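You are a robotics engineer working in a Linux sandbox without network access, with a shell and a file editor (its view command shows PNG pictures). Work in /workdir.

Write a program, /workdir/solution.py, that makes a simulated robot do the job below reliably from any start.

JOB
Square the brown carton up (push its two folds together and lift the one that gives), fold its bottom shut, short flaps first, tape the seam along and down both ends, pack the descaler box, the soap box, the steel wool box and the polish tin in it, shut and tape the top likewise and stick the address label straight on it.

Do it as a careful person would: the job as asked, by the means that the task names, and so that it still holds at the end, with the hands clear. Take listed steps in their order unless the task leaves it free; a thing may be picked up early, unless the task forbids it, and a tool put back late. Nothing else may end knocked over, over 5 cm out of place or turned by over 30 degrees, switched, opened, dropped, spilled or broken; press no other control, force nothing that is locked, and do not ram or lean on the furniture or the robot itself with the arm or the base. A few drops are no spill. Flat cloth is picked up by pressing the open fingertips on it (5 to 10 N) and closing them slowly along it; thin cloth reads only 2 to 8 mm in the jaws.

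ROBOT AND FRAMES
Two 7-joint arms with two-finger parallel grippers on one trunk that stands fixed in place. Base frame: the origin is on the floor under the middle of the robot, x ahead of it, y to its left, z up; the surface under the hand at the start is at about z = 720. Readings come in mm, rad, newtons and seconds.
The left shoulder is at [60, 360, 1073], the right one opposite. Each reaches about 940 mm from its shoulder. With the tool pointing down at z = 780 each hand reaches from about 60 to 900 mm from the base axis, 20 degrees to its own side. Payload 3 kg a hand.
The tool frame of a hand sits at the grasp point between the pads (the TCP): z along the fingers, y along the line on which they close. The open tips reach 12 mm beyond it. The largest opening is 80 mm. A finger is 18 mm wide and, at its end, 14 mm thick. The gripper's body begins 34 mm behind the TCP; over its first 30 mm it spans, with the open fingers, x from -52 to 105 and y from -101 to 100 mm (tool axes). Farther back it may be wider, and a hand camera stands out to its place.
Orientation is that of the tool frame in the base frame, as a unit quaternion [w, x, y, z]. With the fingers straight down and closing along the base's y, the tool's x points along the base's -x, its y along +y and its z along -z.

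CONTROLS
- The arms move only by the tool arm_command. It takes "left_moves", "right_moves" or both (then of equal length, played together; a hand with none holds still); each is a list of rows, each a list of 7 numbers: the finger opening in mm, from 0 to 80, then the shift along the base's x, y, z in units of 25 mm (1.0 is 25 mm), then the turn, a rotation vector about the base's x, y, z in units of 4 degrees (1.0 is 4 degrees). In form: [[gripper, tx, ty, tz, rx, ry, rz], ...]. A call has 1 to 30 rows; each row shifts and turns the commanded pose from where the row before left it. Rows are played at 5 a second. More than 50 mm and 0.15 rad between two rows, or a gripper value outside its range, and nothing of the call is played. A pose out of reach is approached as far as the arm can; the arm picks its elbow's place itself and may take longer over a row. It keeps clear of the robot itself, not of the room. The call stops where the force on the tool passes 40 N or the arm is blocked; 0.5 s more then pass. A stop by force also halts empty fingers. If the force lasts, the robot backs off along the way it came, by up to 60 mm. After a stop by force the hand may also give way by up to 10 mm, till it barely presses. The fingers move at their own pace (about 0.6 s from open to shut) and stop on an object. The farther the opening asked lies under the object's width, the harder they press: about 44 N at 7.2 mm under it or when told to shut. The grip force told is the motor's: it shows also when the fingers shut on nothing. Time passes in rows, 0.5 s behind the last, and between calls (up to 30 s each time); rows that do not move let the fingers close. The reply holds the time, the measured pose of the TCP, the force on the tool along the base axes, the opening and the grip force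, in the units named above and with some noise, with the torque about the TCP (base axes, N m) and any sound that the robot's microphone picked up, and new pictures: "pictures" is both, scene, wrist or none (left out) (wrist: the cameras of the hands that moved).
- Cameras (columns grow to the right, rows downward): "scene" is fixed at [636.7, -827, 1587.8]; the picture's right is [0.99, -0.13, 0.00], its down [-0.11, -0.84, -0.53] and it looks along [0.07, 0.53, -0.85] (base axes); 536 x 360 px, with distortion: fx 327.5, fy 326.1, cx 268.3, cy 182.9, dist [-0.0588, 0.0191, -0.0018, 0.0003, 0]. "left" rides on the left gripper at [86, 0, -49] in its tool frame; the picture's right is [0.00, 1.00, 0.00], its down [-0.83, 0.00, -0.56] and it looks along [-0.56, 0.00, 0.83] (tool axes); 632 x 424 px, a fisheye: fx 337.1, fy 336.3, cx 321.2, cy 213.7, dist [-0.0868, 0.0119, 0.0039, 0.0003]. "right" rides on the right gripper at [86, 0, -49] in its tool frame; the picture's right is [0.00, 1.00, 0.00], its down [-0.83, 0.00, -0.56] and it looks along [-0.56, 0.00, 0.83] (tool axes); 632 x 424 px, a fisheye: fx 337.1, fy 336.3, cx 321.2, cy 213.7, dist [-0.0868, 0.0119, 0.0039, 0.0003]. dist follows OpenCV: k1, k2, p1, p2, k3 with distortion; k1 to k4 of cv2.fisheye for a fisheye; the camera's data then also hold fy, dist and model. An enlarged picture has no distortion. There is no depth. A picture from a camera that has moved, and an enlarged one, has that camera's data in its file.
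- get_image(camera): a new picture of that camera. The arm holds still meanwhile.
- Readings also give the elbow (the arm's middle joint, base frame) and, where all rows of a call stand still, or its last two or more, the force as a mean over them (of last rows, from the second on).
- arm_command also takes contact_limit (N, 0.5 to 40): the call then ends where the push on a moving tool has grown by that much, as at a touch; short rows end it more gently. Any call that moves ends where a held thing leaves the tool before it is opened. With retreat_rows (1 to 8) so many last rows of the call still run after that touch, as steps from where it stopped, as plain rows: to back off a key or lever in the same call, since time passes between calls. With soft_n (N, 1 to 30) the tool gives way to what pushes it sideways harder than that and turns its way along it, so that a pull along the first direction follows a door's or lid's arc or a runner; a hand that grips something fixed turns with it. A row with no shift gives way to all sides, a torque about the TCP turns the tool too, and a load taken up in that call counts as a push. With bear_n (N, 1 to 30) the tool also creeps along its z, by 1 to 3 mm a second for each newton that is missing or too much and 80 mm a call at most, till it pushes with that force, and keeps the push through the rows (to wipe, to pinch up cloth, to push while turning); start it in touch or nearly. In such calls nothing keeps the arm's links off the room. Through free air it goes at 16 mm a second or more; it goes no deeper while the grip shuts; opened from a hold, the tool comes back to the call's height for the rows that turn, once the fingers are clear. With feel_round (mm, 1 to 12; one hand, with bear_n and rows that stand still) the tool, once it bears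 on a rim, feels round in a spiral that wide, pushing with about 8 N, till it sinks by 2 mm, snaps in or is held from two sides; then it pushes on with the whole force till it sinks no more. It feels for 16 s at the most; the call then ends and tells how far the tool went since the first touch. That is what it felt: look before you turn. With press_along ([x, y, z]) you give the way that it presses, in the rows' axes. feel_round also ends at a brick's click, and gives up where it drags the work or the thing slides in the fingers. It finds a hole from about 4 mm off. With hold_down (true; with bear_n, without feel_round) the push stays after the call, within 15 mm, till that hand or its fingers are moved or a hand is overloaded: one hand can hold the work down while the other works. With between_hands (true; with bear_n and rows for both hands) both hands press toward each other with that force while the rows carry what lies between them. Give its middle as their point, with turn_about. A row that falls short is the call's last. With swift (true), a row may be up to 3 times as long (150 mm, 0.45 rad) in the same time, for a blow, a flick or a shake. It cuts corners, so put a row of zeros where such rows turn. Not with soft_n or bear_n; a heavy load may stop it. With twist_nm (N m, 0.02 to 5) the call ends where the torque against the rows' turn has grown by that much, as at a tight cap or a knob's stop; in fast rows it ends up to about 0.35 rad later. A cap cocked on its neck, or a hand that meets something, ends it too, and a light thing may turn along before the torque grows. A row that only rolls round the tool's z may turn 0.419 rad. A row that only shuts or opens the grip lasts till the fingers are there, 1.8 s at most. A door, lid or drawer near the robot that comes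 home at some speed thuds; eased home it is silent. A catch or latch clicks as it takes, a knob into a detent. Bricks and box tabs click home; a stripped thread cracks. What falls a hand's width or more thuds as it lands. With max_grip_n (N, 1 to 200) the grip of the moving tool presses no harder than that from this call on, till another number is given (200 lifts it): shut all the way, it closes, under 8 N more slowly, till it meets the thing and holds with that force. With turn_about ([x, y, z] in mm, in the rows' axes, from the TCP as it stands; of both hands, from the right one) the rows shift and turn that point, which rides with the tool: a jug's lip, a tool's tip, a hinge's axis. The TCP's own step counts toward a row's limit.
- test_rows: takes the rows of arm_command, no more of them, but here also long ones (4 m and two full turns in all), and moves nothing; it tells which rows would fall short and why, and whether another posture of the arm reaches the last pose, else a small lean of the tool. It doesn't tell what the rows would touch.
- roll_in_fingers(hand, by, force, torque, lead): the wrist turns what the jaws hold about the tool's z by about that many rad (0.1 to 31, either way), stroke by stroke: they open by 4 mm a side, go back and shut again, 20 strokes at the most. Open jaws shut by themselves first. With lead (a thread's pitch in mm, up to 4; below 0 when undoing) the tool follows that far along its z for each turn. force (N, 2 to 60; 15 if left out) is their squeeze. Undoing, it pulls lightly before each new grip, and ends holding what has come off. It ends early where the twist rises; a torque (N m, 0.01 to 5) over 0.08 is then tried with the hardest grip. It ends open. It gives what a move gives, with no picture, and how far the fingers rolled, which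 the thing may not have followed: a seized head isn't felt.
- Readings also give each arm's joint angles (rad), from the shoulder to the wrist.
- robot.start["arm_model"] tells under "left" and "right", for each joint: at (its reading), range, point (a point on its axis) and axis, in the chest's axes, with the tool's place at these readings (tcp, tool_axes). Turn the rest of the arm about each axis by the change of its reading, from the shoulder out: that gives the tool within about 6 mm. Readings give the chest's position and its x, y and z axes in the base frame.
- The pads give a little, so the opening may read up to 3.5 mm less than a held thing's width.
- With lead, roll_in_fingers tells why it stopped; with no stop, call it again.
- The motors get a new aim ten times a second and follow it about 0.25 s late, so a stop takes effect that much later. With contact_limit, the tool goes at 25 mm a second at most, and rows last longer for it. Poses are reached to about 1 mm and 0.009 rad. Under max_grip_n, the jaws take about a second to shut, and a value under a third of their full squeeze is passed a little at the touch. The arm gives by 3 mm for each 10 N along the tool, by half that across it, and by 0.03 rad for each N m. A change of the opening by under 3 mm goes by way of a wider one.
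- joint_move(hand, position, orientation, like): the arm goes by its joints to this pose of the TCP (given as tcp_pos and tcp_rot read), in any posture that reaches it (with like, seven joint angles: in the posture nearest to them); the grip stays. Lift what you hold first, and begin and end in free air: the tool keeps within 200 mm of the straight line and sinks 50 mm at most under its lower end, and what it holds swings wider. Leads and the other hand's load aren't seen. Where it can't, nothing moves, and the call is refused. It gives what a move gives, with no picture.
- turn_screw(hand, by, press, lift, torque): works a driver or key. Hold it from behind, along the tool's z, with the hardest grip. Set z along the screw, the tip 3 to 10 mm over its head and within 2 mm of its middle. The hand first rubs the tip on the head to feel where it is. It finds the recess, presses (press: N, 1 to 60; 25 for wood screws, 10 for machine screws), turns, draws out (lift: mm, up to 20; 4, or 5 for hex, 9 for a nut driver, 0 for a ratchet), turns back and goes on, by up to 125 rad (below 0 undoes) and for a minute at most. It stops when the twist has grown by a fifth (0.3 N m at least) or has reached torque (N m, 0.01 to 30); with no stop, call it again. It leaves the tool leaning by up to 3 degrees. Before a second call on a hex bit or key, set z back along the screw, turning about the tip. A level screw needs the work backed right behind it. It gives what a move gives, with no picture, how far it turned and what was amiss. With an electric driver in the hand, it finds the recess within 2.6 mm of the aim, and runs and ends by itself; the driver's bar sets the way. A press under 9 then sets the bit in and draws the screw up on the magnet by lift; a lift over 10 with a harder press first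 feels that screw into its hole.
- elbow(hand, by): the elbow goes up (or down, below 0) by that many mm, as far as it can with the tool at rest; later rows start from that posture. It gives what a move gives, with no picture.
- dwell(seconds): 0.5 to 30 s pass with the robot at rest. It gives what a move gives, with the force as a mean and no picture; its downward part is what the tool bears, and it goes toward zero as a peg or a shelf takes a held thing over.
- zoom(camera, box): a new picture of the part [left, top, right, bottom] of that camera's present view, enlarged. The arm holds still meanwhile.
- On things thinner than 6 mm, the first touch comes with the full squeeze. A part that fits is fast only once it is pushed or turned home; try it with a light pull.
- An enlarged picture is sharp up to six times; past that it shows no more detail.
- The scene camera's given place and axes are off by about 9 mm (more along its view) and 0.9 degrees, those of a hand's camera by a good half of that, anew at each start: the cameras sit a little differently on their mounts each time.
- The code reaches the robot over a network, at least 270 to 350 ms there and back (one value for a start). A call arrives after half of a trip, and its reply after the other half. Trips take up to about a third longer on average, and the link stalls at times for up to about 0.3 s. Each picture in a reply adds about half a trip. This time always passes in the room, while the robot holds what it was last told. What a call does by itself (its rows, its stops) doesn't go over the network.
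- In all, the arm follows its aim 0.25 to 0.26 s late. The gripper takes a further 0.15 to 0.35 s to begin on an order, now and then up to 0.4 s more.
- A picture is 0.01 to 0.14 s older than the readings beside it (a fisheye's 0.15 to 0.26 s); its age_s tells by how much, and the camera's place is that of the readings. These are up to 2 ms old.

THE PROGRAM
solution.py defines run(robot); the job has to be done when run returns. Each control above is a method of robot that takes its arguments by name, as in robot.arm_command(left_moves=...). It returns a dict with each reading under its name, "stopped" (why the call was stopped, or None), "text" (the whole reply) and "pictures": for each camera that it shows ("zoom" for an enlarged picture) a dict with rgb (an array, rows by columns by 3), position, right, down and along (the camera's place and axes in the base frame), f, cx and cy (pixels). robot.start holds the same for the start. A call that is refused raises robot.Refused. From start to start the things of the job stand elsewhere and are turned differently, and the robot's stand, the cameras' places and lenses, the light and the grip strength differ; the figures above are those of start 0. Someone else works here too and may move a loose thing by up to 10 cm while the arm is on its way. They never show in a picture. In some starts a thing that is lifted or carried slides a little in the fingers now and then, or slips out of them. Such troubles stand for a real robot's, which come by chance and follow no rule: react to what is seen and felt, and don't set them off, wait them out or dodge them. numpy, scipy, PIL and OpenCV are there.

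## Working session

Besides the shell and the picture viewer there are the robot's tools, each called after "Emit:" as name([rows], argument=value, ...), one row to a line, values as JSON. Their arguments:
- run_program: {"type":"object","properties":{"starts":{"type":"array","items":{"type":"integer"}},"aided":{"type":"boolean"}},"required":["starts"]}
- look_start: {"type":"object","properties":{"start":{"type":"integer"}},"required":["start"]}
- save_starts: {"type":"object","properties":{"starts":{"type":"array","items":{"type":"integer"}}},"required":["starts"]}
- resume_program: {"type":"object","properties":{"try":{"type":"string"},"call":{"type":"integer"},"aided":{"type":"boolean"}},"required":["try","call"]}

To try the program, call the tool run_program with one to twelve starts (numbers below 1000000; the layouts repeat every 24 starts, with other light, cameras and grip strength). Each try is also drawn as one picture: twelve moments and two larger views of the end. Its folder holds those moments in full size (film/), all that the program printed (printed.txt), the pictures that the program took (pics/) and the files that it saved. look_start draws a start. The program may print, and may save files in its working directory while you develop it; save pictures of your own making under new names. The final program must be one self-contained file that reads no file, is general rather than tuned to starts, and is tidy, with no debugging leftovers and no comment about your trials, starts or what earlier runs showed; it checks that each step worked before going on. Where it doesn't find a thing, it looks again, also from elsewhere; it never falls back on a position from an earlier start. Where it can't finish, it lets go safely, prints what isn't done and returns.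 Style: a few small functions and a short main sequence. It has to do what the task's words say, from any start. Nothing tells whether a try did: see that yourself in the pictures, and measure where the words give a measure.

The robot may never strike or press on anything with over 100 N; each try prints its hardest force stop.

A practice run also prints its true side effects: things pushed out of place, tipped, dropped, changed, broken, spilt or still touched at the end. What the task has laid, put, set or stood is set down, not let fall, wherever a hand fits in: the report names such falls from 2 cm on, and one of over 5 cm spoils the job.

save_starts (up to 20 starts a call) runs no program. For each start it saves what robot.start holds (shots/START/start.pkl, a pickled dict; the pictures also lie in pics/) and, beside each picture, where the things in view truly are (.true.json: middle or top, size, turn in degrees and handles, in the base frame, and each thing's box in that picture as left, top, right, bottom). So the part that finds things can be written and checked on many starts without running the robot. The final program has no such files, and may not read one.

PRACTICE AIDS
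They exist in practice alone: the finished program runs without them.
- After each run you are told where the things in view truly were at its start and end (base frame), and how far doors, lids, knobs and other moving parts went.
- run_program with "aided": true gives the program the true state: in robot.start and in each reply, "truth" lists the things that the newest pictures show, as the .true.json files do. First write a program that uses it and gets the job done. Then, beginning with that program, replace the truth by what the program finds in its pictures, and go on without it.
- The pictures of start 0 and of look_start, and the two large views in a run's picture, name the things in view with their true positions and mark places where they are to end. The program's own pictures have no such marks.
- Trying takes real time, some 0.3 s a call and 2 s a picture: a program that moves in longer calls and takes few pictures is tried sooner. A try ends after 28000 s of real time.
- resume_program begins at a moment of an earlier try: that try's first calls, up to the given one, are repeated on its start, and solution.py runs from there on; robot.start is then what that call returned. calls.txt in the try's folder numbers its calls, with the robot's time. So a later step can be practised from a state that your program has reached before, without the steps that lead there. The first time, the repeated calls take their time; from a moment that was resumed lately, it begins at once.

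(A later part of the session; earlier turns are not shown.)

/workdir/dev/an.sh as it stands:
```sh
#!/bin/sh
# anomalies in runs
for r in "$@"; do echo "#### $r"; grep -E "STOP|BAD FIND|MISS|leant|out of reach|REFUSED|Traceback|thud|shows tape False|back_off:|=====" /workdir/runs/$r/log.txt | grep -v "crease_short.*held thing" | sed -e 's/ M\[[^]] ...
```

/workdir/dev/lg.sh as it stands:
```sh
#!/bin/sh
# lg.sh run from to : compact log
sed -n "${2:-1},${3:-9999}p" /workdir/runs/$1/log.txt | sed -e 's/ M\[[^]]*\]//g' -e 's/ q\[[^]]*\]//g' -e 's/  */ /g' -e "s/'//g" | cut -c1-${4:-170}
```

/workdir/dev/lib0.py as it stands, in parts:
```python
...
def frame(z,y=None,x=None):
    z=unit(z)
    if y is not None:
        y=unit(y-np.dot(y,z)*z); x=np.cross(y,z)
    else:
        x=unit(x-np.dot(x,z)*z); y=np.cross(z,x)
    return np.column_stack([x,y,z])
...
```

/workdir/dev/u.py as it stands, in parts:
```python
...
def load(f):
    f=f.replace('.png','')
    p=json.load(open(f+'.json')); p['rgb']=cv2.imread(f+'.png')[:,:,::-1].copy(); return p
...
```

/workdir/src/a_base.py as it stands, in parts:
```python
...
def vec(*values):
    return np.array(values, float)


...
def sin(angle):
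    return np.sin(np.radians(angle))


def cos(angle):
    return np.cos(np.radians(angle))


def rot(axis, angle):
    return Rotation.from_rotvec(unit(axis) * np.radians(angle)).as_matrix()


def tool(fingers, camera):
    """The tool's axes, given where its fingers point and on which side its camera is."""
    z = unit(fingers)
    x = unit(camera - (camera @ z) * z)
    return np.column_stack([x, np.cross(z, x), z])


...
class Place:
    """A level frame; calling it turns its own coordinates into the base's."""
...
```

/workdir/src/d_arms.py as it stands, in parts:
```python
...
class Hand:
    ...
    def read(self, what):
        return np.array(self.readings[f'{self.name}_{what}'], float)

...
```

Emit:
run_program(starts=[114,115,116,117,120], aided=true)

```text
start 114: the program ran to its end; ended at 1093 s after 477 calls; force stops 0; side effects: none; picture: runs/074_start114/film.png
truly, at the start (base frame, mm): brown carton middle [717.0, -335.0, 722.0], turned -82.0 degrees; descaler box middle [712.0, 7.0, 751.0], turned -10.0 degrees; brown carton inside top [673.0, -341.0, 808.0], turned -82.0 degrees; soap box middle [604.0, 26.0, 742.0], turned -10.0 degrees; steel wool box middle [697.0, -84.0, 747.0], turned -10.0 degrees; polish tin middle [588.0, -65.0, 741.0], turned -100.0 degrees; address label middle [847.0, -78.0, 795.0], turned -79.0 degrees; brown carton left bottom flap middle [623.0, -313.0, 729.0], turned to 0.0 degrees (shut 90.0, open 0.0); brown carton front bottom flap middle [625.0, -349.0, 722.0], turned to 0.0 degrees (shut 90.0, open 0.0); brown carton left wall middle [712.0, -300.0, 729.0], turned to 2.0 degrees (shut 90.0, open 0.0); brown carton back bottom flap middle [649.0, -517.0, 732.0], turned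 to 0.0 degrees (shut 90.0, open 0.0); grey board middle [650.0, -28.0, 723.0], turned -100.0 degrees; brown carton right bottom flap middle [658.0, -551.0, 725.0], turned to -0.0 degrees (shut 90.0, open 0.0); orange t-shirt middle [678.0, 265.0, 751.0]; brown carton back wall middle [742.0, -503.0, 732.0], turned to 178.0 degrees (shut 90.0, open 0.0); brown carton left top flap middle [801.0, -287.0, 729.0], turned to 0.0 degrees (shut 90.0, open 0.0)
truly, at the end (base frame, mm): brown carton middle [644.0, -231.0, 772.0], turned -3.0 degrees; descaler box middle [649.0, -286.0, 780.0], turned 87.0 degrees; soap box middle [648.0, -281.0, 739.0], turned 87.0 degrees; steel wool box middle [735.0, -292.0, 748.0], turned 87.0 degrees; polish tin middle [640.0, -362.0, 739.0], turned 176.0 degrees; address label middle [636.0, -276.0, 825.0], turned -93.0 degrees; brown carton back top flap middle [644.0, -362.0, 823.0], turned to 89.9 degrees (shut 90.0, open 0.0); brown carton back wall middle [642.0, -405.0, 772.0], turned to 92.2 degrees (shut 90.0, open 0.0); orange t-shirt middle [678.0, 265.0, 751.0]; blue tape gun middle [734.0, -748.0, 749.0], turned 23.0 degrees; brown carton left top flap middle [564.0, -313.0, 816.0], turned to 94.5 degrees (shut 90.0, open 0.0); brown carton right top flap middle [721.0, -323.0, 819.0], turned to 89.9 degrees (shut 90.0, open 0.0); brown carton front top flap middle [642.0, -274.0, 823.0], turned to 90.2 degrees (shut 90.0, open 0.0); brown carton left wall middle [521.0, -313.0, 772.0], turned to 87.8 degrees (shut 90.0, open 0.0); brown carton back bottom flap middle [644.0, -362.0, 722.0], turned to 90.0 degrees (shut 90.0, open 0.0); brown carton right wall middle [765.0, -324.0, 772.0], turned to 87.8 degrees (shut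 90.0, open 0.0)
truly, parts that move: brown carton left bottom flap turns from 90 (shut) to 0 (open) degrees: 0 at the start, 0 to 157.2 on the way, 89.7 at the end; brown carton front bottom flap turns from 90 (shut) to 0 (open) degrees: 0 at the start, 0 to 90.4 on the way, 90 at the end; brown carton left wall turns from 90 (shut) to 0 (open) degrees: 2 at the start, 2 to 132.8 on the way, 87.8 at the end; brown carton back bottom flap turns from 90 (shut) to 0 (open) degrees: 0 at the start, -3.1 to 90.4 on the way, 90 at the end; brown carton right bottom flap turns from 90 (shut) to 0 (open) degrees: -0 at the start, -0 to 157.7 on the way, 89.8 at the end; brown carton back wall turns from 90 (shut) to 0 (open) degrees: 178 at the start, 47.2 to 178 on the way, 92.2 at the end; brown carton left top flap turns from 90 (shut) to 0 (open) degrees: 0 at the start, 0 to 159.7 on the way, 94.5 at the end; brown carton front top flap turns from 90 (shut) to 0 (open) degrees: 0 at the start, -0.1 to 90.4 on the way, 90.2 at the end

start 115: the program ran to its end; ended at 1031 s after 445 calls; force stops 0; side effects: parcel label is still touched; picture: runs/074_start115/film.png
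truly, at the start (base frame, mm): brown carton middle [678.0, -288.0, 722.0], turned -97.0 degrees; descaler box middle [745.0, 51.0, 751.0], turned -16.0 degrees; brown carton inside top [634.0, -283.0, 808.0], turned -97.0 degrees; soap box middle [639.0, 81.0, 742.0], turned -16.0 degrees; steel wool box middle [720.0, -37.0, 747.0], turned -16.0 degrees; polish tin middle [614.0, -8.0, 741.0], turned -106.0 degrees; address label middle [902.0, 50.0, 795.0], turned -97.0 degrees; brown carton back bottom flap middle [565.0, -446.0, 732.0], turned to 0.0 degrees (shut 90.0, open 0.0); brown carton front bottom flap middle [585.0, -277.0, 722.0], turned to 0.0 degrees (shut 90.0, open 0.0); brown carton back wall middle [658.0, -457.0, 732.0], turned to 178.0 degrees (shut 90.0, open 0.0); brown carton left bottom flap middle [593.0, -243.0, 729.0], turned to 0.0 degrees (shut 90.0, open 0.0); grey board middle [679.0, 23.0, 723.0], turned -106.0 degrees; brown carton left wall middle [682.0, -254.0, 729.0], turned to 2.0 degrees (shut 90.0, open 0.0); brown carton back top flap middle [751.0, -468.0, 732.0], turned to 0.0 degrees (shut 90.0, open 0.0); brown carton front top flap middle [771.0, -300.0, 722.0], turned to 0.0 degrees (shut 90.0, open 0.0); orange t-shirt middle [678.0, 315.0, 751.0]
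truly, at the end (base frame, mm): brown carton middle [629.0, -235.0, 772.0], turned -1.0 degrees; descaler box middle [646.0, -287.0, 780.0], turned 89.0 degrees; soap box middle [635.0, -286.0, 739.0], turned 89.0 degrees; steel wool box middle [719.0, -290.0, 748.0], turned 92.0 degrees; polish tin middle [628.0, -360.0, 739.0], turned 163.0 degrees; address label middle [589.0, -612.0, 1063.0], turned 180.0 degrees; brown carton back top flap middle [632.0, -365.0, 823.0], turned to 89.9 degrees (shut 90.0, open 0.0); brown carton back wall middle [631.0, -409.0, 772.0], turned to 92.2 degrees (shut 90.0, open 0.0); blue tape gun middle [730.0, -684.0, 749.0], turned -3.0 degrees; orange t-shirt middle [678.0, 315.0, 751.0]; brown carton left top flap middle [551.0, -318.0, 816.0], turned to 94.0 degrees (shut 90.0, open 0.0); brown carton right top flap middle [709.0, -325.0, 819.0], turned to 89.9 degrees (shut 90.0, open 0.0); brown carton front top flap middle [628.0, -278.0, 823.0], turned to 90.2 degrees (shut 90.0, open 0.0); brown carton left wall middle [508.0, -319.0, 772.0], turned to 87.8 degrees (shut 90.0, open 0.0); brown carton back bottom flap middle [632.0, -365.0, 722.0], turned to 90.0 degrees (shut 90.0, open 0.0); brown carton right wall middle [752.0, -325.0, 772.0], turned to 87.8 degrees (shut 90.0, open 0.0)
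truly, parts that move: brown carton back bottom flap turns from 90 (shut) to 0 (open) degrees: 0 at the start, -3 to 90.4 on the way, 90 at the end; brown carton front bottom flap turns from 90 (shut) to 0 (open) degrees: 0 at the start, 0 to 90.4 on the way, 90 at the end; brown carton back wall turns from 90 (shut) to 0 (open) degrees: 178 at the start, 47.3 to 178 on the way, 92.2 at the end; brown carton left bottom flap turns from 90 (shut) to 0 (open) degrees: 0 at the start, 0 to 154.1 on the way, 89.7 at the end; brown carton left wall turns from 90 (shut) to 0 (open) degrees: 2 at the start, 2 to 132.7 on the way, 87.8 at the end; brown carton back top flap turns from 90 (shut) to 0 (open) degrees: 0 at the start, -7.9 to 90.3 on the way, 89.9 at the end; brown carton front top flap turns from 90 (shut) to 0 (open) degrees: 0 at the start, -0.4 to 90.4 on the way, 90.2 at the end; brown carton left top flap turns from 90 (shut) to 0 (open) degrees: 0 at the start, 0 to 156.3 on the way, 94 at the end

start 116: the program ran to its end; ended at 1040 s after 456 calls; force stops 0; side effects: none; picture: runs/074_start116/film.png
truly, at the start (base frame, mm): brown carton middle [708.0, -240.0, 722.0], turned -100.0 degrees; descaler box middle [735.0, 70.0, 751.0], turned 0.0 degrees; brown carton inside top [665.0, -232.0, 808.0], turned -100.0 degrees; soap box middle [625.0, 70.0, 742.0], turned 0.0 degrees; steel wool box middle [735.0, -22.0, 747.0], turned 0.0 degrees; polish tin middle [625.0, -22.0, 741.0], turned -90.0 degrees; address label middle [884.0, 25.0, 795.0], turned -90.0 degrees; brown carton back bottom flap middle [587.0, -391.0, 732.0], turned to 0.0 degrees (shut 90.0, open 0.0); brown carton front bottom flap middle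 [616.0, -224.0, 722.0], turned to 0.0 degrees (shut 90.0, open 0.0); brown carton left bottom flap middle [626.0, -190.0, 729.0], turned to 0.0 degrees (shut 90.0, open 0.0); brown carton right bottom flap middle [584.0, -426.0, 725.0], turned to -0.0 degrees (shut 90.0, open 0.0); brown carton back wall middle [679.0, -407.0, 732.0], turned to 178.0 degrees (shut 90.0, open 0.0); orange t-shirt middle [678.0, 315.0, 751.0]; brown carton left wall middle [715.0, -205.0, 729.0], turned to 2.0 degrees (shut 90.0, open 0.0); brown carton right wall middle [673.0, -442.0, 725.0], turned to 2.0 degrees (shut 90.0, open 0.0); wash basket middle [800.0, 305.0, 762.0], turned -90.0 degrees
truly, at the end (base frame, mm): brown carton middle [636.0, -225.0, 772.0], turned -2.0 degrees; descaler box middle [637.0, -281.0, 780.0], turned 87.0 degrees; soap box middle [635.0, -279.0, 739.0], turned 88.0 degrees; steel wool box middle [722.0, -279.0, 748.0], turned 94.0 degrees; polish tin middle [627.0, -356.0, 739.0], turned 177.0 degrees; address label middle [637.0, -271.0, 825.0], turned -93.0 degrees; brown carton back top flap middle [637.0, -355.0, 823.0], turned to 90.0 degrees (shut 90.0, open 0.0); brown carton back wall middle [635.0, -398.0, 772.0], turned to 92.3 degrees (shut 90.0, open 0.0); blue tape gun middle [737.0, -660.0, 749.0], turned 10.0 degrees; orange t-shirt middle [678.0, 315.0, 751.0]; brown carton left top flap middle [557.0, -307.0, 816.0], turned to 94.5 degrees (shut 90.0, open 0.0); brown carton right top flap middle [714.0, -316.0, 819.0], turned to 89.9 degrees (shut 90.0, open 0.0); brown carton front top flap middle [635.0, -268.0, 823.0], turned to 90.2 degrees (shut 90.0, open 0.0); brown carton left wall middle [514.0, -307.0, 772.0], turned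 to 87.7 degrees (shut 90.0, open 0.0); brown carton back bottom flap middle [637.0, -355.0, 722.0], turned to 90.0 degrees (shut 90.0, open 0.0)
truly, parts that move: brown carton back bottom flap turns from 90 (shut) to 0 (open) degrees: 0 at the start, -3.1 to 90.4 on the way, 90 at the end; brown carton front bottom flap turns from 90 (shut) to 0 (open) degrees: 0 at the start, 0 to 90.4 on the way, 90 at the end; brown carton left bottom flap turns from 90 (shut) to 0 (open) degrees: 0 at the start, 0 to 157.8 on the way, 89.7 at the end; brown carton right bottom flap turns from 90 (shut) to 0 (open) degrees: -0 at the start, -0.1 to 155.4 on the way, 89.8 at the end; brown carton back wall turns from 90 (shut) to 0 (open) degrees: 178 at the start, 46.6 to 178 on the way, 92.3 at the end; brown carton left wall turns from 90 (shut) to 0 (open) degrees: 2 at the start, 2 to 133.4 on the way, 87.7 at the end; brown carton right wall turns from 90 (shut) to 0 (open) degrees: 2 at the start, 2 to 133.4 on the way, 87.7 at the end; brown carton back top flap turns from 90 (shut) to 0 (open) degrees: 0 at the start, -5.9 to 90.3 on the way, 90 at the end

start 117: the program ran to its end; ended at 1035 s after 457 calls; force stops 0; side effects: none; picture: runs/074_start117/film.png
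truly, at the start (base frame, mm): brown carton middle [710.0, -250.0, 722.0], turned -90.0 degrees; descaler box middle [735.0, 70.0, 751.0], turned 0.0 degrees; brown carton inside top [665.0, -250.0, 808.0], turned -90.0 degrees; soap box middle [625.0, 70.0, 742.0], turned 0.0 degrees; steel wool box middle [735.0, -22.0, 747.0], turned 0.0 degrees; polish tin middle [625.0, -22.0, 741.0], turned -90.0 degrees; address label middle [884.0, 25.0, 795.0], turned -90.0 degrees; brown carton back bottom flap middle [616.0, -420.0, 732.0], turned to 0.0 degrees (shut 90.0, open 0.0); brown carton right bottom flap middle [620.0, -455.0, 725.0], turned to -0.0 degrees (shut 90.0, open 0.0); brown carton back wall middle [710.0, -420.0, 732.0], turned to 178.0 degrees (shut 90.0, open 0.0); brown carton front bottom flap middle [616.0, -250.0, 722.0], turned to 0.0 degrees (shut 90.0, open 0.0); grey board middle [680.0, 25.0, 723.0], turned -90.0 degrees; brown carton left bottom flap middle [620.0, -215.0, 729.0], turned to 0.0 degrees (shut 90.0, open 0.0); brown carton right wall middle [710.0, -455.0, 725.0], turned to 2.0 degrees (shut 90.0, open 0.0); orange t-shirt middle [678.0, 315.0, 751.0]; brown carton left wall middle [710.0, -215.0, 729.0], turned to 2.0 degrees (shut 90.0, open 0.0)
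truly, at the end (base frame, mm): brown carton middle [641.0, -227.0, 772.0], turned -4.0 degrees; descaler box middle [651.0, -287.0, 780.0], turned 86.0 degrees; soap box middle [647.0, -277.0, 739.0], turned 87.0 degrees; steel wool box middle [732.0, -288.0, 748.0], turned 87.0 degrees; polish tin middle [636.0, -358.0, 739.0], turned 179.0 degrees; address label middle [638.0, -273.0, 825.0], turned -93.0 degrees; brown carton back top flap middle [639.0, -358.0, 823.0], turned to 89.8 degrees (shut 90.0, open 0.0); brown carton back wall middle [636.0, -401.0, 772.0], turned to 92.3 degrees (shut 90.0, open 0.0); blue tape gun middle [743.0, -657.0, 749.0], turned 10.0 degrees; orange t-shirt middle [678.0, 315.0, 751.0]; brown carton left top flap middle [560.0, -307.0, 818.0], turned to 91.1 degrees (shut 90.0, open 0.0); brown carton right top flap middle [717.0, -321.0, 819.0], turned to 89.7 degrees (shut 90.0, open 0.0); brown carton front top flap middle [639.0, -270.0, 823.0], turned to 89.7 degrees (shut 90.0, open 0.0); brown carton back bottom flap middle [639.0, -358.0, 722.0], turned to 90.0 degrees (shut 90.0, open 0.0); brown carton left wall middle [517.0, -306.0, 772.0], turned to 87.7 degrees (shut 90.0, open 0.0)
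truly, parts that move: brown carton back bottom flap turns from 90 (shut) to 0 (open) degrees: 0 at the start, -3 to 90.3 on the way, 90 at the end; brown carton right bottom flap turns from 90 (shut) to 0 (open) degrees: -0 at the start, -0 to 154.3 on the way, 89.8 at the end; brown carton back wall turns from 90 (shut) to 0 (open) degrees: 178 at the start, 47.5 to 178 on the way, 92.3 at the end; brown carton front bottom flap turns from 90 (shut) to 0 (open) degrees: 0 at the start, 0 to 90.4 on the way, 90 at the end; brown carton left bottom flap turns from 90 (shut) to 0 (open) degrees: 0 at the start, -0.2 to 155.6 on the way, 89.7 at the end; brown carton right wall turns from 90 (shut) to 0 (open) degrees: 2 at the start, 2 to 132.5 on the way, 87.7 at the end; brown carton left wall turns from 90 (shut) to 0 (open) degrees: 2 at the start, 2 to 132.5 on the way, 87.7 at the end; brown carton back top flap turns from 90 (shut) to 0 (open) degrees: 0 at the start, -5.7 to 90.3 on the way, 89.8 at the end

start 120: the program ran to its end; ended at 1041 s after 460 calls; force stops 0; side effects: none; picture: runs/074_start120/film.png
truly, at the start (base frame, mm): brown carton middle [672.0, -384.0, 722.0], turned -93.0 degrees; descaler box middle [629.0, -163.0, 751.0], turned 173.0 degrees; brown carton inside top [627.0, -382.0, 808.0], turned -93.0 degrees; soap box middle [738.0, -177.0, 742.0], turned 173.0 degrees; steel wool box middle [641.0, -71.0, 747.0], turned 173.0 degrees; polish tin middle [750.0, -85.0, 741.0], turned 83.0 degrees; address label middle [875.0, -74.0, 795.0], turned -79.0 degrees; orange t-shirt middle [678.0, 215.0, 751.0]; grey board middle [689.0, -125.0, 723.0], turned 83.0 degrees; wash basket middle [800.0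, 205.0, 762.0], turned -90.0 degrees; brown carton front bottom flap middle [578.0, -380.0, 722.0], turned to 0.0 degrees (shut 90.0, open 0.0); brown carton left bottom flap middle [584.0, -345.0, 729.0], turned to 0.0 degrees (shut 90.0, open 0.0); brown carton back bottom flap middle [570.0, -549.0, 732.0], turned to 0.0 degrees (shut 90.0, open 0.0); label feeder middle [900.0, -69.0, 757.0], turned -79.0 degrees; brown carton right bottom flap middle [572.0, -585.0, 725.0], turned to -0.0 degrees (shut 90.0, open 0.0); brown carton left wall middle [673.0, -349.0, 729.0], turned to 2.0 degrees (shut 90.0, open 0.0)
truly, at the end (base frame, mm): brown carton middle [628.0, -252.0, 772.0], turned 1.0 degrees; descaler box middle [634.0, -308.0, 780.0], turned -89.0 degrees; brown carton inside top [629.0, -339.0, 728.0], turned 1.0 degrees; soap box middle [634.0, -298.0, 739.0], turned -89.0 degrees; steel wool box middle [720.0, -305.0, 748.0], turned -88.0 degrees; polish tin middle [631.0, -384.0, 739.0], turned -7.0 degrees; address label middle [625.0, -294.0, 825.0], turned -89.0 degrees; brown carton back top flap middle [636.0, -382.0, 823.0], turned to 90.0 degrees (shut 90.0, open 0.0); brown carton back wall middle [636.0, -425.0, 772.0], turned to 92.3 degrees (shut 90.0, open 0.0); brown carton left top flap middle [553.0, -338.0, 816.0], turned to 93.6 degrees (shut 90.0, open 0.0); brown carton right top flap middle [711.0, -339.0, 819.0], turned to 89.9 degrees (shut 90.0, open 0.0); orange t-shirt middle [678.0, 215.0, 751.0]; blue tape gun middle [723.0, -749.0, 749.0], turned 4.0 degrees; brown carton front top flap middle [628.0, -295.0, 823.0], turned to 90.2 degrees (shut 90.0, open 0.0); brown carton left wall middle [510.0, -340.0, 772.0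], turned to 87.7 degrees (shut 90.0, open 0.0); brown carton back bottom flap middle [636.0, -382.0, 722.0], turned to 90.0 degrees (shut 90.0, open 0.0)
truly, parts that move: brown carton front bottom flap turns from 90 (shut) to 0 (open) degrees: 0 at the start, 0 to 90.4 on the way, 90 at the end; brown carton left bottom flap turns from 90 (shut) to 0 (open) degrees: 0 at the start, 0 to 156.2 on the way, 89.7 at the end; brown carton back bottom flap turns from 90 (shut) to 0 (open) degrees: 0 at the start, -3 to 90.4 on the way, 90 at the end; brown carton right bottom flap turns from 90 (shut) to 0 (open) degrees: -0 at the start, -0.1 to 155.4 on the way, 89.8 at the end; brown carton left wall turns from 90 (shut) to 0 (open) degrees: 2 at the start, 2 to 133.4 on the way, 87.7 at the end; brown carton left top flap turns from 90 (shut) to 0 (open) degrees: 0 at the start, 0 to 156 on the way, 93.6 at the end; brown carton front top flap turns from 90 (shut) to 0 (open) degrees: 0 at the start, -0.1 to 90.4 on the way, 90.2 at the end; brown carton back wall turns from 90 (shut) to 0 (open) degrees: 178 at the start, 46.6 to 178 on the way, 92.3 at the end
```

```bash
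cd /workdir; sh dev/an.sh 074_start114 074_start115 074_start116 074_start117 074_start120; cat runs/074_start115/printed.txt; n=$(grep -n "===== 7" runs/074_start115/log.txt | cut -d: -f1); sh dev/lg.sh 074_start115 $n 9999 220; cat src/i_label.py; grep -h "gun in hand" runs/074*/log.txt
```

```text
#### 074_start114
=0@ 19 =1@ 68 =2@ 119 =3@ 174 =4@ 196 =5@ 330 =6@ 376 =7@ 429 
#### 074_start115
=0@ 19 =1@ 66 =2@ 116 =3@ 169 =4@ 191 
 BAD FIND
=5@ 299 =6@ 344 =7@ 397 
 BAD FIND
 BAD FIND

#### 074_start116
=0@ 19 =1@ 66 =2@ 118 =3@ 171 =4@ 193 =5@ 309 =6@ 355 =7@ 408 
#### 074_start117
=0@ 19 =1@ 66 =2@ 116 =3@ 171 =4@ 193 =5@ 309 =6@ 354 =7@ 409 
#### 074_start120
=0@ 19 =1@ 68 =2@ 118 =3@ 171 =4@ 193 =5@ 304 =6@ 359 =7@ 412 
===== 7 stick the label on after call 397
398 929s stick_label:1429 J l[480,260,1080] F[0,1,1] g0.0 
399 933s peel_label/find_label:566 r[702,-10,1019] F[1,0,0] g80.1 
 label (902.4,50.0/-7.0 s0.84) ([902.0, 50.0, 795.0], -97.0, 0, [794.0, 796.0])
 ERR(0.4,0.0/-0.0)
 brightness 225.92668778329707
401 935s stick_label/peel_label:1397 r[661,-221,1040] F[0,0,0] g40.3 
402 939s stick_label/peel_label:1398 J r[700,-200,999] F[-1,1,0] g40.3 
403 942s stick_label/peel_label:1399 r[812,60,811] F[-1,-1,0] g40.3 
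404 944s stick_label/peel_label:1400 r[850,55,805] F[1,1,0] g40.3 
405 948s stick_label/peel_label:1401 r[855,54,818] F[0,0,0] g5.8 
406 951s stick_label/peel_label:1402 r[826,57,872] F[0,1,0] g5.8 
407 953s stick_label/peel_label:1403 r[786,64,943] F[0,0,0] g5.9 
 brightness 96.0
409 958s stick_label/lay_label:1415 r[622,-279,942] F[0,0,0] g5.9 
410 963s stick_label/lay_label:1416 r[590,-276,861] F[0,0,-1] g6.2 
411 970s stick_label/lay_label:1417 r[589,-276,859] F[0,0,0] g16.6 
412 975s stick_label/lay_label:1418 r[534,-274,894] F[1,0,1] g16.6 
413 977s stick_label/lay_label:1419 r[568,-273,1036] F[-1,0,0] g16.6 
414 981s stick_label/lay_label:1420 J r[633,-318,1058] F[-1,1,0] g16.6 
415 985s stick_label/find_laid_label:1425 r[634,-298,1018] F[0,1,0] g79.9 
 label (712.5,-372.8/-8.9 s0.50) ([623.0, -285.0, 1004.0], 79.0, 24, [981.0, 1026.0])
 ERR(89.5,-87.8/-177.9)
 BAD FIND
418 990s stick_label:1434 r[755,-380,852] F[2,0,0] g34.1 
419 992s stick_label:1435 r[756,-379,840] F[0,-1,2] g34.2 touch 
420 993s stick_label:1436 r[756,-380,858] F[-1,0,0] g34.2 
421 994s stick_label:1434 r[728,-375,854] F[0,1,0] g34.2 
422 996s stick_label:1435 r[728,-376,840] F[0,1,2] g34.4 touch 
423 998s stick_label:1436 r[727,-375,857] F[-1,-1,1] g34.4 
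424 1000s stick_label:1434 r[697,-369,851] F[0,1,0] g34.4 
425 1002s stick_label:1435 r[697,-371,840] F[0,0,2] g34.5 touch 
426 1003s stick_label:1436 r[696,-370,857] F[-1,1,-1] g34.3 
427 1004s stick_label:1434 r[668,-365,853] F[-1,0,0] g34.3 
428 1006s stick_label:1435 r[669,-366,840] F[-1,0,3] g34.1 touch 
429 1007s stick_label:1436 r[667,-366,859] F[0,0,0] g34.3 
430 1009s stick_label:1437 r[667,-365,958] F[0,0,0] g34.2 
431 1012s stick_label/find_shut:1072 r[633,-319,1056] F[0,-1,0] g79.9 
 shut (629.0,-322.0/-1.8 s0.39) ([629.0, -235.0, 772.0], -1.0, 90) {frontT: 90, backT: 90, rightT: 90, leftT: 94, backwall: 92, frontB: 90, backB: 90, leftB: 90}
 ERR(-1.8,-0.5/-0.8)
434 1014s stick_label/find_laid_label:1425 r[629,-301,1019] F[0,0,0] g79.9 
 label (696.3,-407.0/-2.4 s0.50) ([617.0, -287.0, 1003.0], 88.0, 26, [979.0, 1028.0])
 ERR(79.3,-120.0/179.6)
 BAD FIND
437 1017s r[629,-300,1048] F[0,-1,-2] g79.9 
438 1019s r[418,-309,947] F[-1,0,0] g79.9 
440 1022s r[636,-319,1069] F[0,0,0] g79.9 
442 1025s r[812,-346,927] F[0,0,0] g79.9 
444 1031s r[601,-601,1080] F[0,0,0] g79.9 
END 444 ([629.0, -235.0, 772.0], -1.0, 90) {rightT: 90, backT: 90, frontT: 90, backwall: 92, backB: 90, frontB: 90, leftT: 94, leftB: 90}


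# ---------------------------------------------------------------- the label

def label_pinch(frame, x, y, z, pitch, swing, gap=0):
    """The pose with the fingertips at a point, pointing ahead and down and swung sideways in the label's plane."""
    axes = frame.axes @ tool(vec(cos(pitch), 0, -sin(pitch)), -Y) @ rot(Y, -swing)
    return frame(x, y, z) - 12 * axes[:, 2], axes, gap


def brightness(view, label):
    return np.nanmedian(view.colours(patch(label, (-20, 45), (-28, 28), 0)))


def peel_label(left, right, room):
    """Pinches the label's free end and peels it off the feeder, which then shows dark."""
    room.label = label = find_label(right, room.label, 15, 8)
    before = brightness(right.view, label)
    room.swing = next((a for a in (0, 8, 16) if right.reaches(*label_pinch(label, -30, 10, 15, 40, a)[:2])), 24)

    def tip(x, z, gap=0):
        return label_pinch(label, x, 0, z, 40, room.swing, gap)
    right.move(vec(660, -220, 1040), DOWN, 40)
    right.jump(vec(700, -200, 1000), tip(0, 0)[1], [0.3, 0.88, -0.02, 1.4, -1.42, 0.36, 0.18])
    right.follow([tip(-103, 90, 40), tip(-83, 6, 40)], tail=2)
    right.move(*tip(-43, 4, 40), step=8, tail=2)
    right.follow([tip(-43 + 5 * t, 4 + 11.5 * t, 40 - 40 * t) for t in np.arange(1, 9) / 8], tail=5, max_grip_n=200)
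    right.follow([tip(-48, 30), tip(-68, 70)], step=6, brushing=True)
    right.move(*tip(-108, 140), step=15, tail=1, brushing=True)
    if brightness(right.look(), label) < 0.6 * before:
        return True
    right.release(40)
    right.go_home(vec(660, -220, 1040))
    return False


def lay_label(right, room):
    """Lets the label's hanging end down on the left top flap and lays the rest of it behind."""
    def tip(x, z, pitch, gap=0):
        return label_pinch(room.carton, x, 42, z + 6.5, pitch, room.swing, gap)
    right.follow([tip(0, 150, 50), tip(-5, 110, 50)], step=25, tail=2, brushing=True)
    right.follow([tip(-5, 85, 50), tip(-20, 65, 52), tip(-33, 45, 55), tip(-40, 25, 55)], step=6, tail=2, brushing=True)
    right.follow([tip(-40, 25, 55, gap) for gap in (4, 8, 12)], tail=3, brushing=True)
    right.follow([tip(-80, 24, 55, 12), tip(-95, 60, 55, 12)], step=4, brushing=True)
    right.move(*tip(-60, 200, 55, 12))
    right.go_home(room.carton(0, 0, 240))


def find_laid_label(right, box):
    poses = [overhead(*box(dx, dy, 200), box.yaw - 90, 20) for dx, dy in ((0, 20), (-40, -20), (30, 40))]
    return seek(right, 'the label on the carton', LABEL, Place(*box(0, 42, 0)[:2], box.yaw, box.origin[2] + 7), 25, 12, 0.4, poses)


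def stick_label(left, right, room):
    left.go_home(vec(480, 260, 1080))
    attempt('the label does not come off the feeder', peel_label, left, right, room)
    lay_label(right, room)
    label = find_laid_label(right, room.carton)
    for x in (44, 15, -15, -44):
        right.move(label(x, 0, 28), label.axes @ DOWN, 30, tail=1)
        right.touch(-26 * Z, 7, 3)
        right.shift(18 * Z)
    right.shift(100 * Z)
    box = find_shut(right, room.carton)
    if abs(find_laid_label(right, box).yaw - box.yaw) > 8:
        raise Failed('the label is not straight')
   gun in hand [-32.1 -16.9   3.5] roller [-108.1   -0.1   21.1] ff 25.0
   gun in hand [-30.9 -17.   -1.3] roller [-109.3    1.3   21.1] ff 25.4
   gun in hand [-27.9 -17.    0.8] roller [-108.4    1.4   17.1] ff 34.4
   gun in hand [-27.9 -17.3  -1.2] roller [-106.7   -0.5   17.6] ff 34.2
   gun in hand [-27.9 -17.1   0.5] roller [-110.     0.3   17.3] ff 38.5
   gun in hand [-27.8 -17.5  -0.2] roller [-109.3    0.7   18. ] ff 39.3
   gun in hand [-33.4 -17.1  -0.4] roller [-108.5    4.3   22.5] ff 20.4
   gun in hand [-34.  -16.8  -1. ] roller [-105.7    0.4   24.2] ff 20.9
   gun in hand [-28.8 -17.3  -1.2] roller [-107.2    1.8   17.7] ff 29.6
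   gun in hand [-29.8 -17.7   0.9] roller [-109.2    0.    19.1] ff 28.7
```

```bash
cd /workdir; for r in runs/0[67]*; do [ -f $r/log.txt ] && grep -q "===== 7" $r/log.txt && { echo -n "$r "; grep -A12 "===== 7" $r/log.txt | grep -E "label \(|ERR" | head -2 | tr '\n' ' ' | sed 's/  */ /g'; grep -E "peel_label|lay_label" $r/log.txt | grep -oE " g[0-9.]+( STOP)?" | tr -d '\n'; echo; }; done; ls runs/074_start115 runs/074_start115/pics | tail -40
```

```text
runs/063_start12  label (870.2,67.8/-18.1 s0.83) ([872.0, 68.0, 795.0], -108.0, 0, [794.0, 796.0]) ERR(-1.8,-0.2/-0.1)  g79.3 g40.1 g40.1 g40.1 g40.1 g0.3 g0.3 g0.3 g0.3 g0.3 g12.2 g12.2 g12.2 g12.2
runs/063_start16  label (878.4,38.6/13.4 s0.88) ([879.0, 39.0, 795.0], -76.0, 0, [794.0, 796.0]) ERR(-0.6,-0.4/-0.6)  g80.0 g39.7 g39.7 g39.7 g39.7 g0.1 g0.5 g0.4 g0.4 g0.6 g12.2 g12.2 g12.2 g12.2
runs/063_start8  label (872.2,70.0/1.4 s0.71) ([864.0, 68.0, 795.0], -89.0, 0, [794.0, 796.0]) ERR(8.2,2.0/0.4)  g80.2 g39.8 g39.8 g39.8 g39.8 g0.5 g0.5 g0.5 g0.5 g0.5 g11.8 g11.8 g11.8 g11.8
runs/065_start52  label (874.6,-74.4/-7.0 s0.85) ([874.0, -74.0, 795.0], -97.0, 0, [794.0, 796.0]) ERR(0.6,-0.4/-0.0)  g79.8 g39.7 g39.7 g39.7 g39.7 g0.3 g0.3 g0.3 g0.3 g0.3 g11.2 g11.2 g11.2 g11.2
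runs/065_start53  label (868.0,77.0/0.4 s0.84) ([869.0, 77.0, 795.0], -90.0, 0, [794.0, 796.0]) ERR(-1.0,0.0/0.4)  g79.7 g39.6 g39.6 g39.6 g39.6 g0.4 g0.4 g0.4 g0.4 g0.4 g11.6 g11.6 g11.6 g11.6
runs/065_start59  label (894.2,-42.0/-23.1 s0.81) ([893.0, -43.0, 795.0], -113.0, 0, [794.0, 796.0]) ERR(1.2,1.0/-0.1)  g79.9 g40.2 g40.2 g40.2 g40.2 g0.2 g0.2 g0.2 g0.2 g0.2 g11.4 g11.4 g11.4 g11.4
runs/065_start65  label (901.6,-49.6/-9.6 s0.86) ([902.0, -50.0, 795.0], -100.0, 0, [794.0, 796.0]) ERR(-0.4,0.4/0.4)  g80.1 g39.8 g39.8 g39.8 g39.8 g0.1 g0.1 g0.1 g0.1 g0.1 g11.7 g11.7 g11.7 g11.7
runs/066_start25  label (856.6,60.0/11.0 s0.84) ([858.0, 61.0, 795.0], -79.0, 0, [794.0, 796.0]) ERR(-1.4,-1.0/0.0)  g79.8 g40.0 g40.0 g40.0 g40.0 g0.0 g0.0 g0.0 g0.0 g0.0 g11.9 g11.9 g11.9 g11.9
runs/066_start34  label (873.6,30.0/6.6 s0.85) ([873.0, 31.0, 795.0], -83.0, 0, [794.0, 796.0]) ERR(0.6,-1.0/-0.4)  g79.9 g39.9 g39.9 g39.9 g39.9 g0.6 g0.6 g0.6 g0.6 g0.6 g11.4 g11.4 g11.4 g11.4
runs/070_start85  label (881.6,61.6/-9.6 s0.84) ([882.0, 62.0, 795.0], -100.0, 0, [794.0, 796.0]) ERR(-0.4,-0.4/0.4)  g79.9 g40.0 g40.0 g40.0 g40.0 g0.4 g0.4 g0.4 g0.4 g0.4 g11.6 g11.6 g11.6 g11.6
runs/070_start86  label (893.4,43.4/3.0 s0.82) ([892.0, 43.0, 795.0], -87.0, 0, [794.0, 796.0]) ERR(1.4,0.4/0.0)  g79.9 g39.9 g39.9 g39.9 g39.9 g0.3 g0.3 g0.3 g0.3 g0.3 g11.8 g11.8 g11.8 g11.8
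runs/070_start87  label (889.8,57.4/1.6 s0.85) ([889.0, 58.0, 795.0], -88.0, 0, [794.0, 796.0]) ERR(0.8,-0.6/-0.4)  g79.8 g39.9 g39.9 g39.9 g39.9 g0.5 g0.5 g0.5 g0.5 g0.5 g11.6 g11.6 g11.6 g11.6
runs/074_start114  label (848.4,-77.6/10.8 s0.84) ([847.0, -78.0, 795.0], -79.0, 0, [794.0, 796.0]) ERR(1.4,0.4/-0.2)  g79.9 g39.8 g39.8 g39.8 g39.8 g0.2 g0.2 g0.2 g0.2 g0.2 g11.7 g11.7 g11.7 g11.7
runs/074_start115  label (902.4,50.0/-7.0 s0.84) ([902.0, 50.0, 795.0], -97.0, 0, [794.0, 796.0]) ERR(0.4,0.0/-0.0)  g80.1 g40.3 g40.3 g40.3 g40.3 g5.8 g5.8 g5.9 g5.9 g6.2 g16.6 g16.6 g16.6 g16.6
runs/074_start116  label (884.6,25.0/0.4 s0.86) ([884.0, 25.0, 795.0], -90.0, 0, [794.0, 796.0]) ERR(0.6,0.0/0.4)  g79.8 g39.8 g39.8 g39.8 g39.8 g0.4 g0.4 g0.4 g0.4 g0.4 g11.6 g11.6 g11.6 g11.6
runs/074_start117  label (884.0,25.6/0.0 s0.82) ([884.0, 25.0, 795.0], -90.0, 0, [794.0, 796.0]) ERR(0.0,0.6/0.0)  g80.1 g39.8 g39.8 g39.8 g39.8 g0.3 g0.3 g0.3 g0.3 g0.3 g11.7 g11.7 g11.7 g11.7
runs/074_start120  label (874.4,-75.4/10.6 s0.86) ([875.0, -74.0, 795.0], -79.0, 0, [794.0, 796.0]) ERR(-0.6,-1.4/-0.4)  g80.0 g39.8 g39.8 g39.8 g39.8 g0.4 g0.4 g0.4 g0.4 g0.5 g11.8 g11.8 g11.8 g11.8
384_right.json
384_right.png
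409_right.json
409_right.png
426_right.json
426_right.png
427_scene.json
427_scene.png
428_scene.json
428_scene.png
431_right.json
431_right.png
433_right.json
433_right.png
434_scene.json
434_scene.png
437_right.json
437_right.png
445_right.json
445_right.png
454_right.json
454_right.png
455_scene.json
455_scene.png
470_right.json
470_right.png
471_scene.json
471_scene.png
473_right.json
473_right.png
474_scene.json
474_scene.png
477_right.json
477_right.png
479_right.json
479_right.png
481_right.json
481_right.png
483_scene.json
483_scene.png
```

View /workdir/runs/074_start115/film.png

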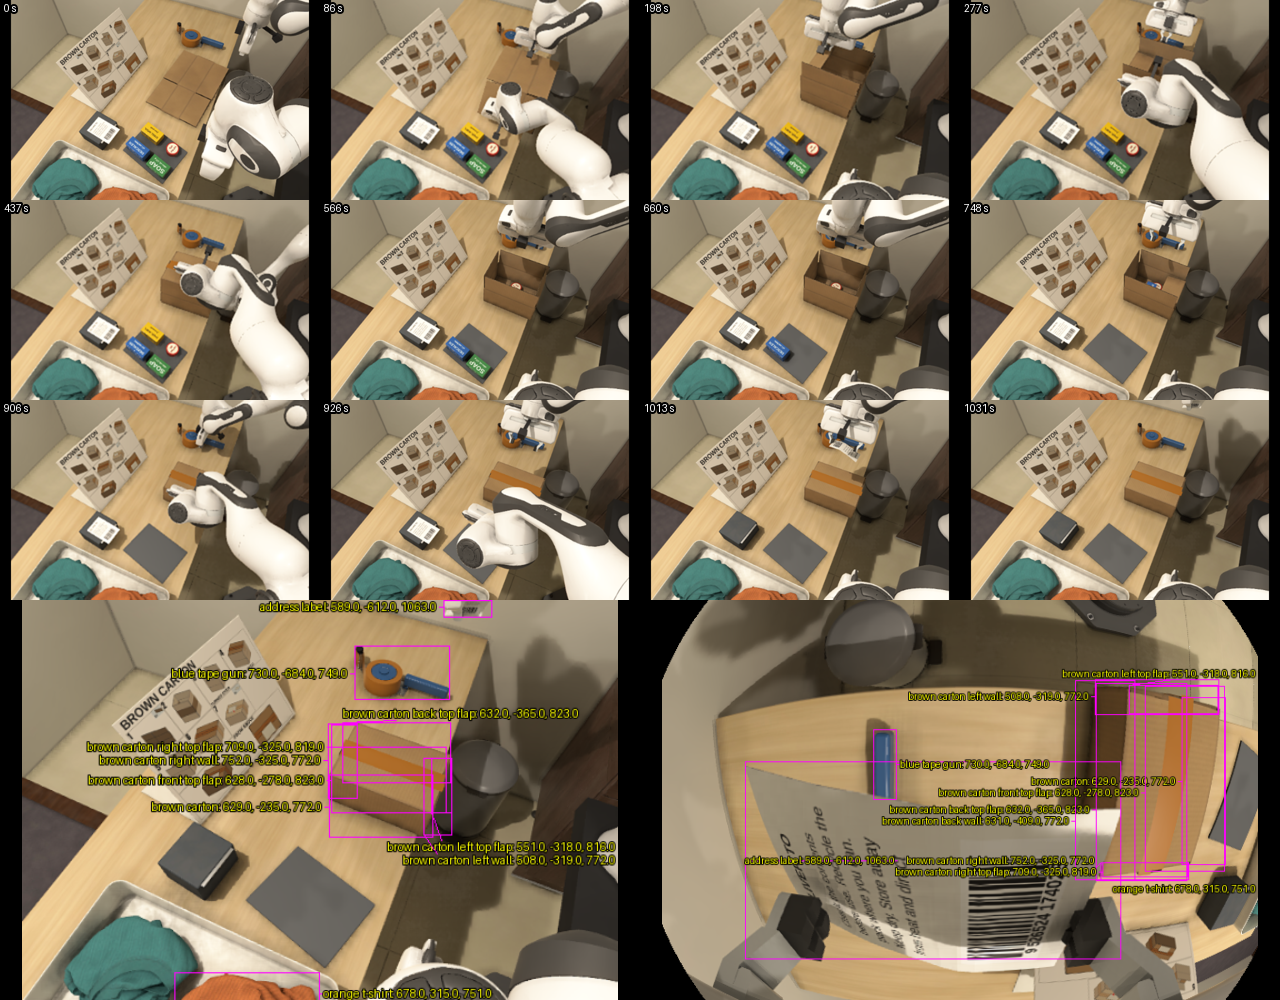

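```bash
cd /workdir; grep -n "" runs/074_start115/calls.txt | sed -n '398,412p' | cut -c1-200; ls runs/074_start116/pics | grep png | tail -14 | tr '\n' ' '; cat dev/tile.py; python3 - <<'E'
import json
for n in (431,433,437,445,454):
    d=json.load(open(f'/workdir/runs/074_start115/pics/{n}_right.json')); print(n,d['position'])
E
```

```text
398:398 928.9 s joint_move
399:399 932.9 s arm_command
400:400 933.3 s get_image
401:401 935.4 s arm_command
402:402 938.9 s joint_move
403:403 941.9 s arm_command
404:404 944.1 s arm_command
405:405 947.6 s arm_command
406:406 950.7 s arm_command
407:407 952.9 s arm_command
408:408 953.3 s get_image
409:409 958.3 s arm_command
410:410 962.9 s arm_command
411:411 969.7 s arm_command
412:412 974.6 s arm_command
443_right.png 444_scene.png 447_right.png 455_right.png 464_right.png 465_scene.png 480_right.png 481_scene.png 483_right.png 484_scene.png 487_right.png 489_right.png 491_right.png 493_scene.png import sys,cv2,numpy as np
# tile.py out cols width files...
out,cols,w=sys.argv[1],int(sys.argv[2]),int(sys.argv[3])
ims=[]
for f in sys.argv[4:]:
    im=cv2.imread(f); h=int(im.shape[0]*w/im.shape[1]); im=cv2.resize(im,(w,h),interpolation=cv2.INTER_AREA if w<im.shape[1] else cv2.INTER_CUBIC)
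    cv2.putText(im,f.split('/')[-1][:-4],(3,14),0,0.45,(0,255,255),1); ims.append(im)
rows=[]
for i in range(0,len(ims),cols):
    r=ims[i:i+cols]; H=max(a.shape[0] for a in r)
    r=[np.pad(a,((0,H-a.shape[0]),(0,0),(0,0))) for a in r]
    while len(r)<cols: r.append(r[0]*0)
    rows.append(np.hstack(r))
cv2.imwrite(out,np.vstack(rows))
431 [550.5, -626.9, 1150.3]
433 [635.8, -256.2, 1133.2]
437 [619.3, -32.7, 1068.4]
445 [747.1, -24.3, 967.0]
454 [637.8, -234.3, 1093.6]
```

```bash
cd /workdir; python3 dev/tile.py /tmp/a.png 2 632 runs/074_start115/pics/437_right.png runs/074_start115/pics/445_right.png runs/074_start116/pics/447_right.png runs/074_start116/pics/455_right.png; for r in 074_start115 074_start116 070_start86 070_start85 070_start87 065_start59 065_start65; do echo $r; grep "peel_label:" runs/$r/log.txt | sed -n '3,6p' | cut -c1-130; done; python3 - <<'E'
import numpy as np
exec(open('/workdir/src/a_base.py').read())
def label_pinch(frame, x, y, z, pitch, swing, gap=0):
    axes = frame.axes @ tool(vec(cos(pitch), 0, -sin(pitch)), -Y) @ rot(Y, -swing)
    return frame(x, y, z) - 12 * axes[:, 2], axes, gap
def reach(p,a): return np.linalg.norm(p-207*a[:,2]-vec(60,-360,1073))
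for L in [(902.4,50,-7),(884.6,25,.4),(893.4,43.4,3),(881.6,61.6,-9.6),(889.8,57.4,1.6),(894.2,-42,-23),(901.6,-49.6,-9.6),(870.2,67.8,-18.1)]:
    f=Place(*L,795); print(L,[round(reach(*label_pinch(f,-30,10,15,40,a)[:2])) for a in (0,8,16,24)])
E
```

```text
074_start115
403 942s stick_label/peel_label:1399  r[812,60,811] F[-1,-1,0] M[-0.0,-0.0,0.0] g40.3  
404 944s stick_label/peel_label:1400  r[850,55,805] F[1,1,0] M[-0.0,0.0,0.0] g40.3  
405 948s stick_label/peel_label:1401  r[855,54,818] F[0,0,0] M[-0.0,-0.0,-0.0] g5.8  
406 951s stick_label/peel_label:1402  r[826,57,872] F[0,1,0] M[0.0,0.1,-0.0] g5.8  
074_start116
414 959s stick_label/peel_label:1399  r[791,25,808] F[-1,0,0] M[-0.0,-0.0,-0.0] g39.8  
415 962s stick_label/peel_label:1400  r[834,24,808] F[0,0,1] M[-0.0,0.0,-0.0] g39.8  
416 965s stick_label/peel_label:1401  r[838,26,820] F[1,0,4] M[0.0,-0.1,0.0] g0.4  
417 968s stick_label/peel_label:1402  r[808,25,873] F[0,0,0] M[-0.0,0.0,0.0] g0.4  
070_start86
393 900s stick_label/peel_label:1400  r[799,38,811] F[0,0,1] M[0.0,0.0,-0.0] g39.9  
394 902s stick_label/peel_label:1401  r[842,41,805] F[0,0,0] M[-0.0,-0.0,-0.0] g39.9  
395 906s stick_label/peel_label:1402  r[846,41,818] F[1,1,2] M[-0.2,-0.1,-0.2] g0.3  
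396 909s stick_label/peel_label:1403  r[817,39,872] F[0,0,0] M[-0.0,-0.0,-0.0] g0.3  
070_start85
407 946s stick_label/peel_label:1400  r[790,75,810] F[1,0,0] M[-0.0,0.0,0.0] g40.0  
408 948s stick_label/peel_label:1401  r[830,68,805] F[0,-1,1] M[0.0,0.0,0.0] g40.0  
409 952s stick_label/peel_label:1402  r[835,68,818] F[-1,1,2] M[0.0,-0.0,0.0] g0.4  
410 954s stick_label/peel_label:1403  r[805,74,872] F[0,0,0] M[0.0,-0.0,0.0] g0.4  
070_start87
393 908s stick_label/peel_label:1400  r[796,57,810] F[0,1,0] M[-0.0,0.0,-0.0] g39.9  
394 911s stick_label/peel_label:1401  r[839,55,806] F[0,0,0] M[0.0,0.0,-0.0] g39.9  
395 914s stick_label/peel_label:1402  r[844,56,817] F[4,2,0] M[0.0,-0.1,0.1] g0.5  
396 917s stick_label/peel_label:1403  r[814,55,871] F[0,0,0] M[0.0,0.0,-0.0] g0.5  
065_start59
400 961s stick_label/peel_label:1393  r[810,-4,810] F[0,0,-1] M[0.0,0.1,0.0] g40.2  
401 963s stick_label/peel_label:1394  r[846,-23,806] F[0,-1,0] M[0.0,0.0,0.0] g40.2  
402 967s stick_label/peel_label:1395  r[852,-24,820] F[0,-1,3] M[-0.0,-0.1,-0.0] g0.2  
403 970s stick_label/peel_label:1396  r[823,-11,873] F[0,0,0] M[0.0,-0.0,-0.0] g0.2  
065_start65
430 1053s stick_label/peel_label:1393  r[810,-35,809] F[0,0,0] M[0.0,0.0,0.0] g39.8  
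431 1055s stick_label/peel_label:1394  r[850,-41,807] F[0,0,0] M[0.0,0.0,-0.0] g39.8  
432 1059s stick_label/peel_label:1395  r[855,-41,818] F[0,-1,0] M[0.1,-0.0,0.1] g0.1  
433 1062s stick_label/peel_label:1396  r[826,-37,873] F[0,0,0] M[-0.0,0.0,0.0] g0.1  
(902.4, 50, -7) [794, 776, 762, 753]
(884.6, 25, 0.4) [750, 736, 727, 723]
(893.4, 43.4, 3) [762, 750, 742, 739]
(881.6, 61.6, -9.6) [791, 771, 755, 743]
(889.8, 57.4, 1.6) [770, 756, 746, 742]
(894.2, -42, -23) [780, 757, 738, 722]
(901.6, -49.6, -9.6) [748, 732, 719, 712]
(870.2, 67.8, -18.1) [809, 785, 765, 748]
```

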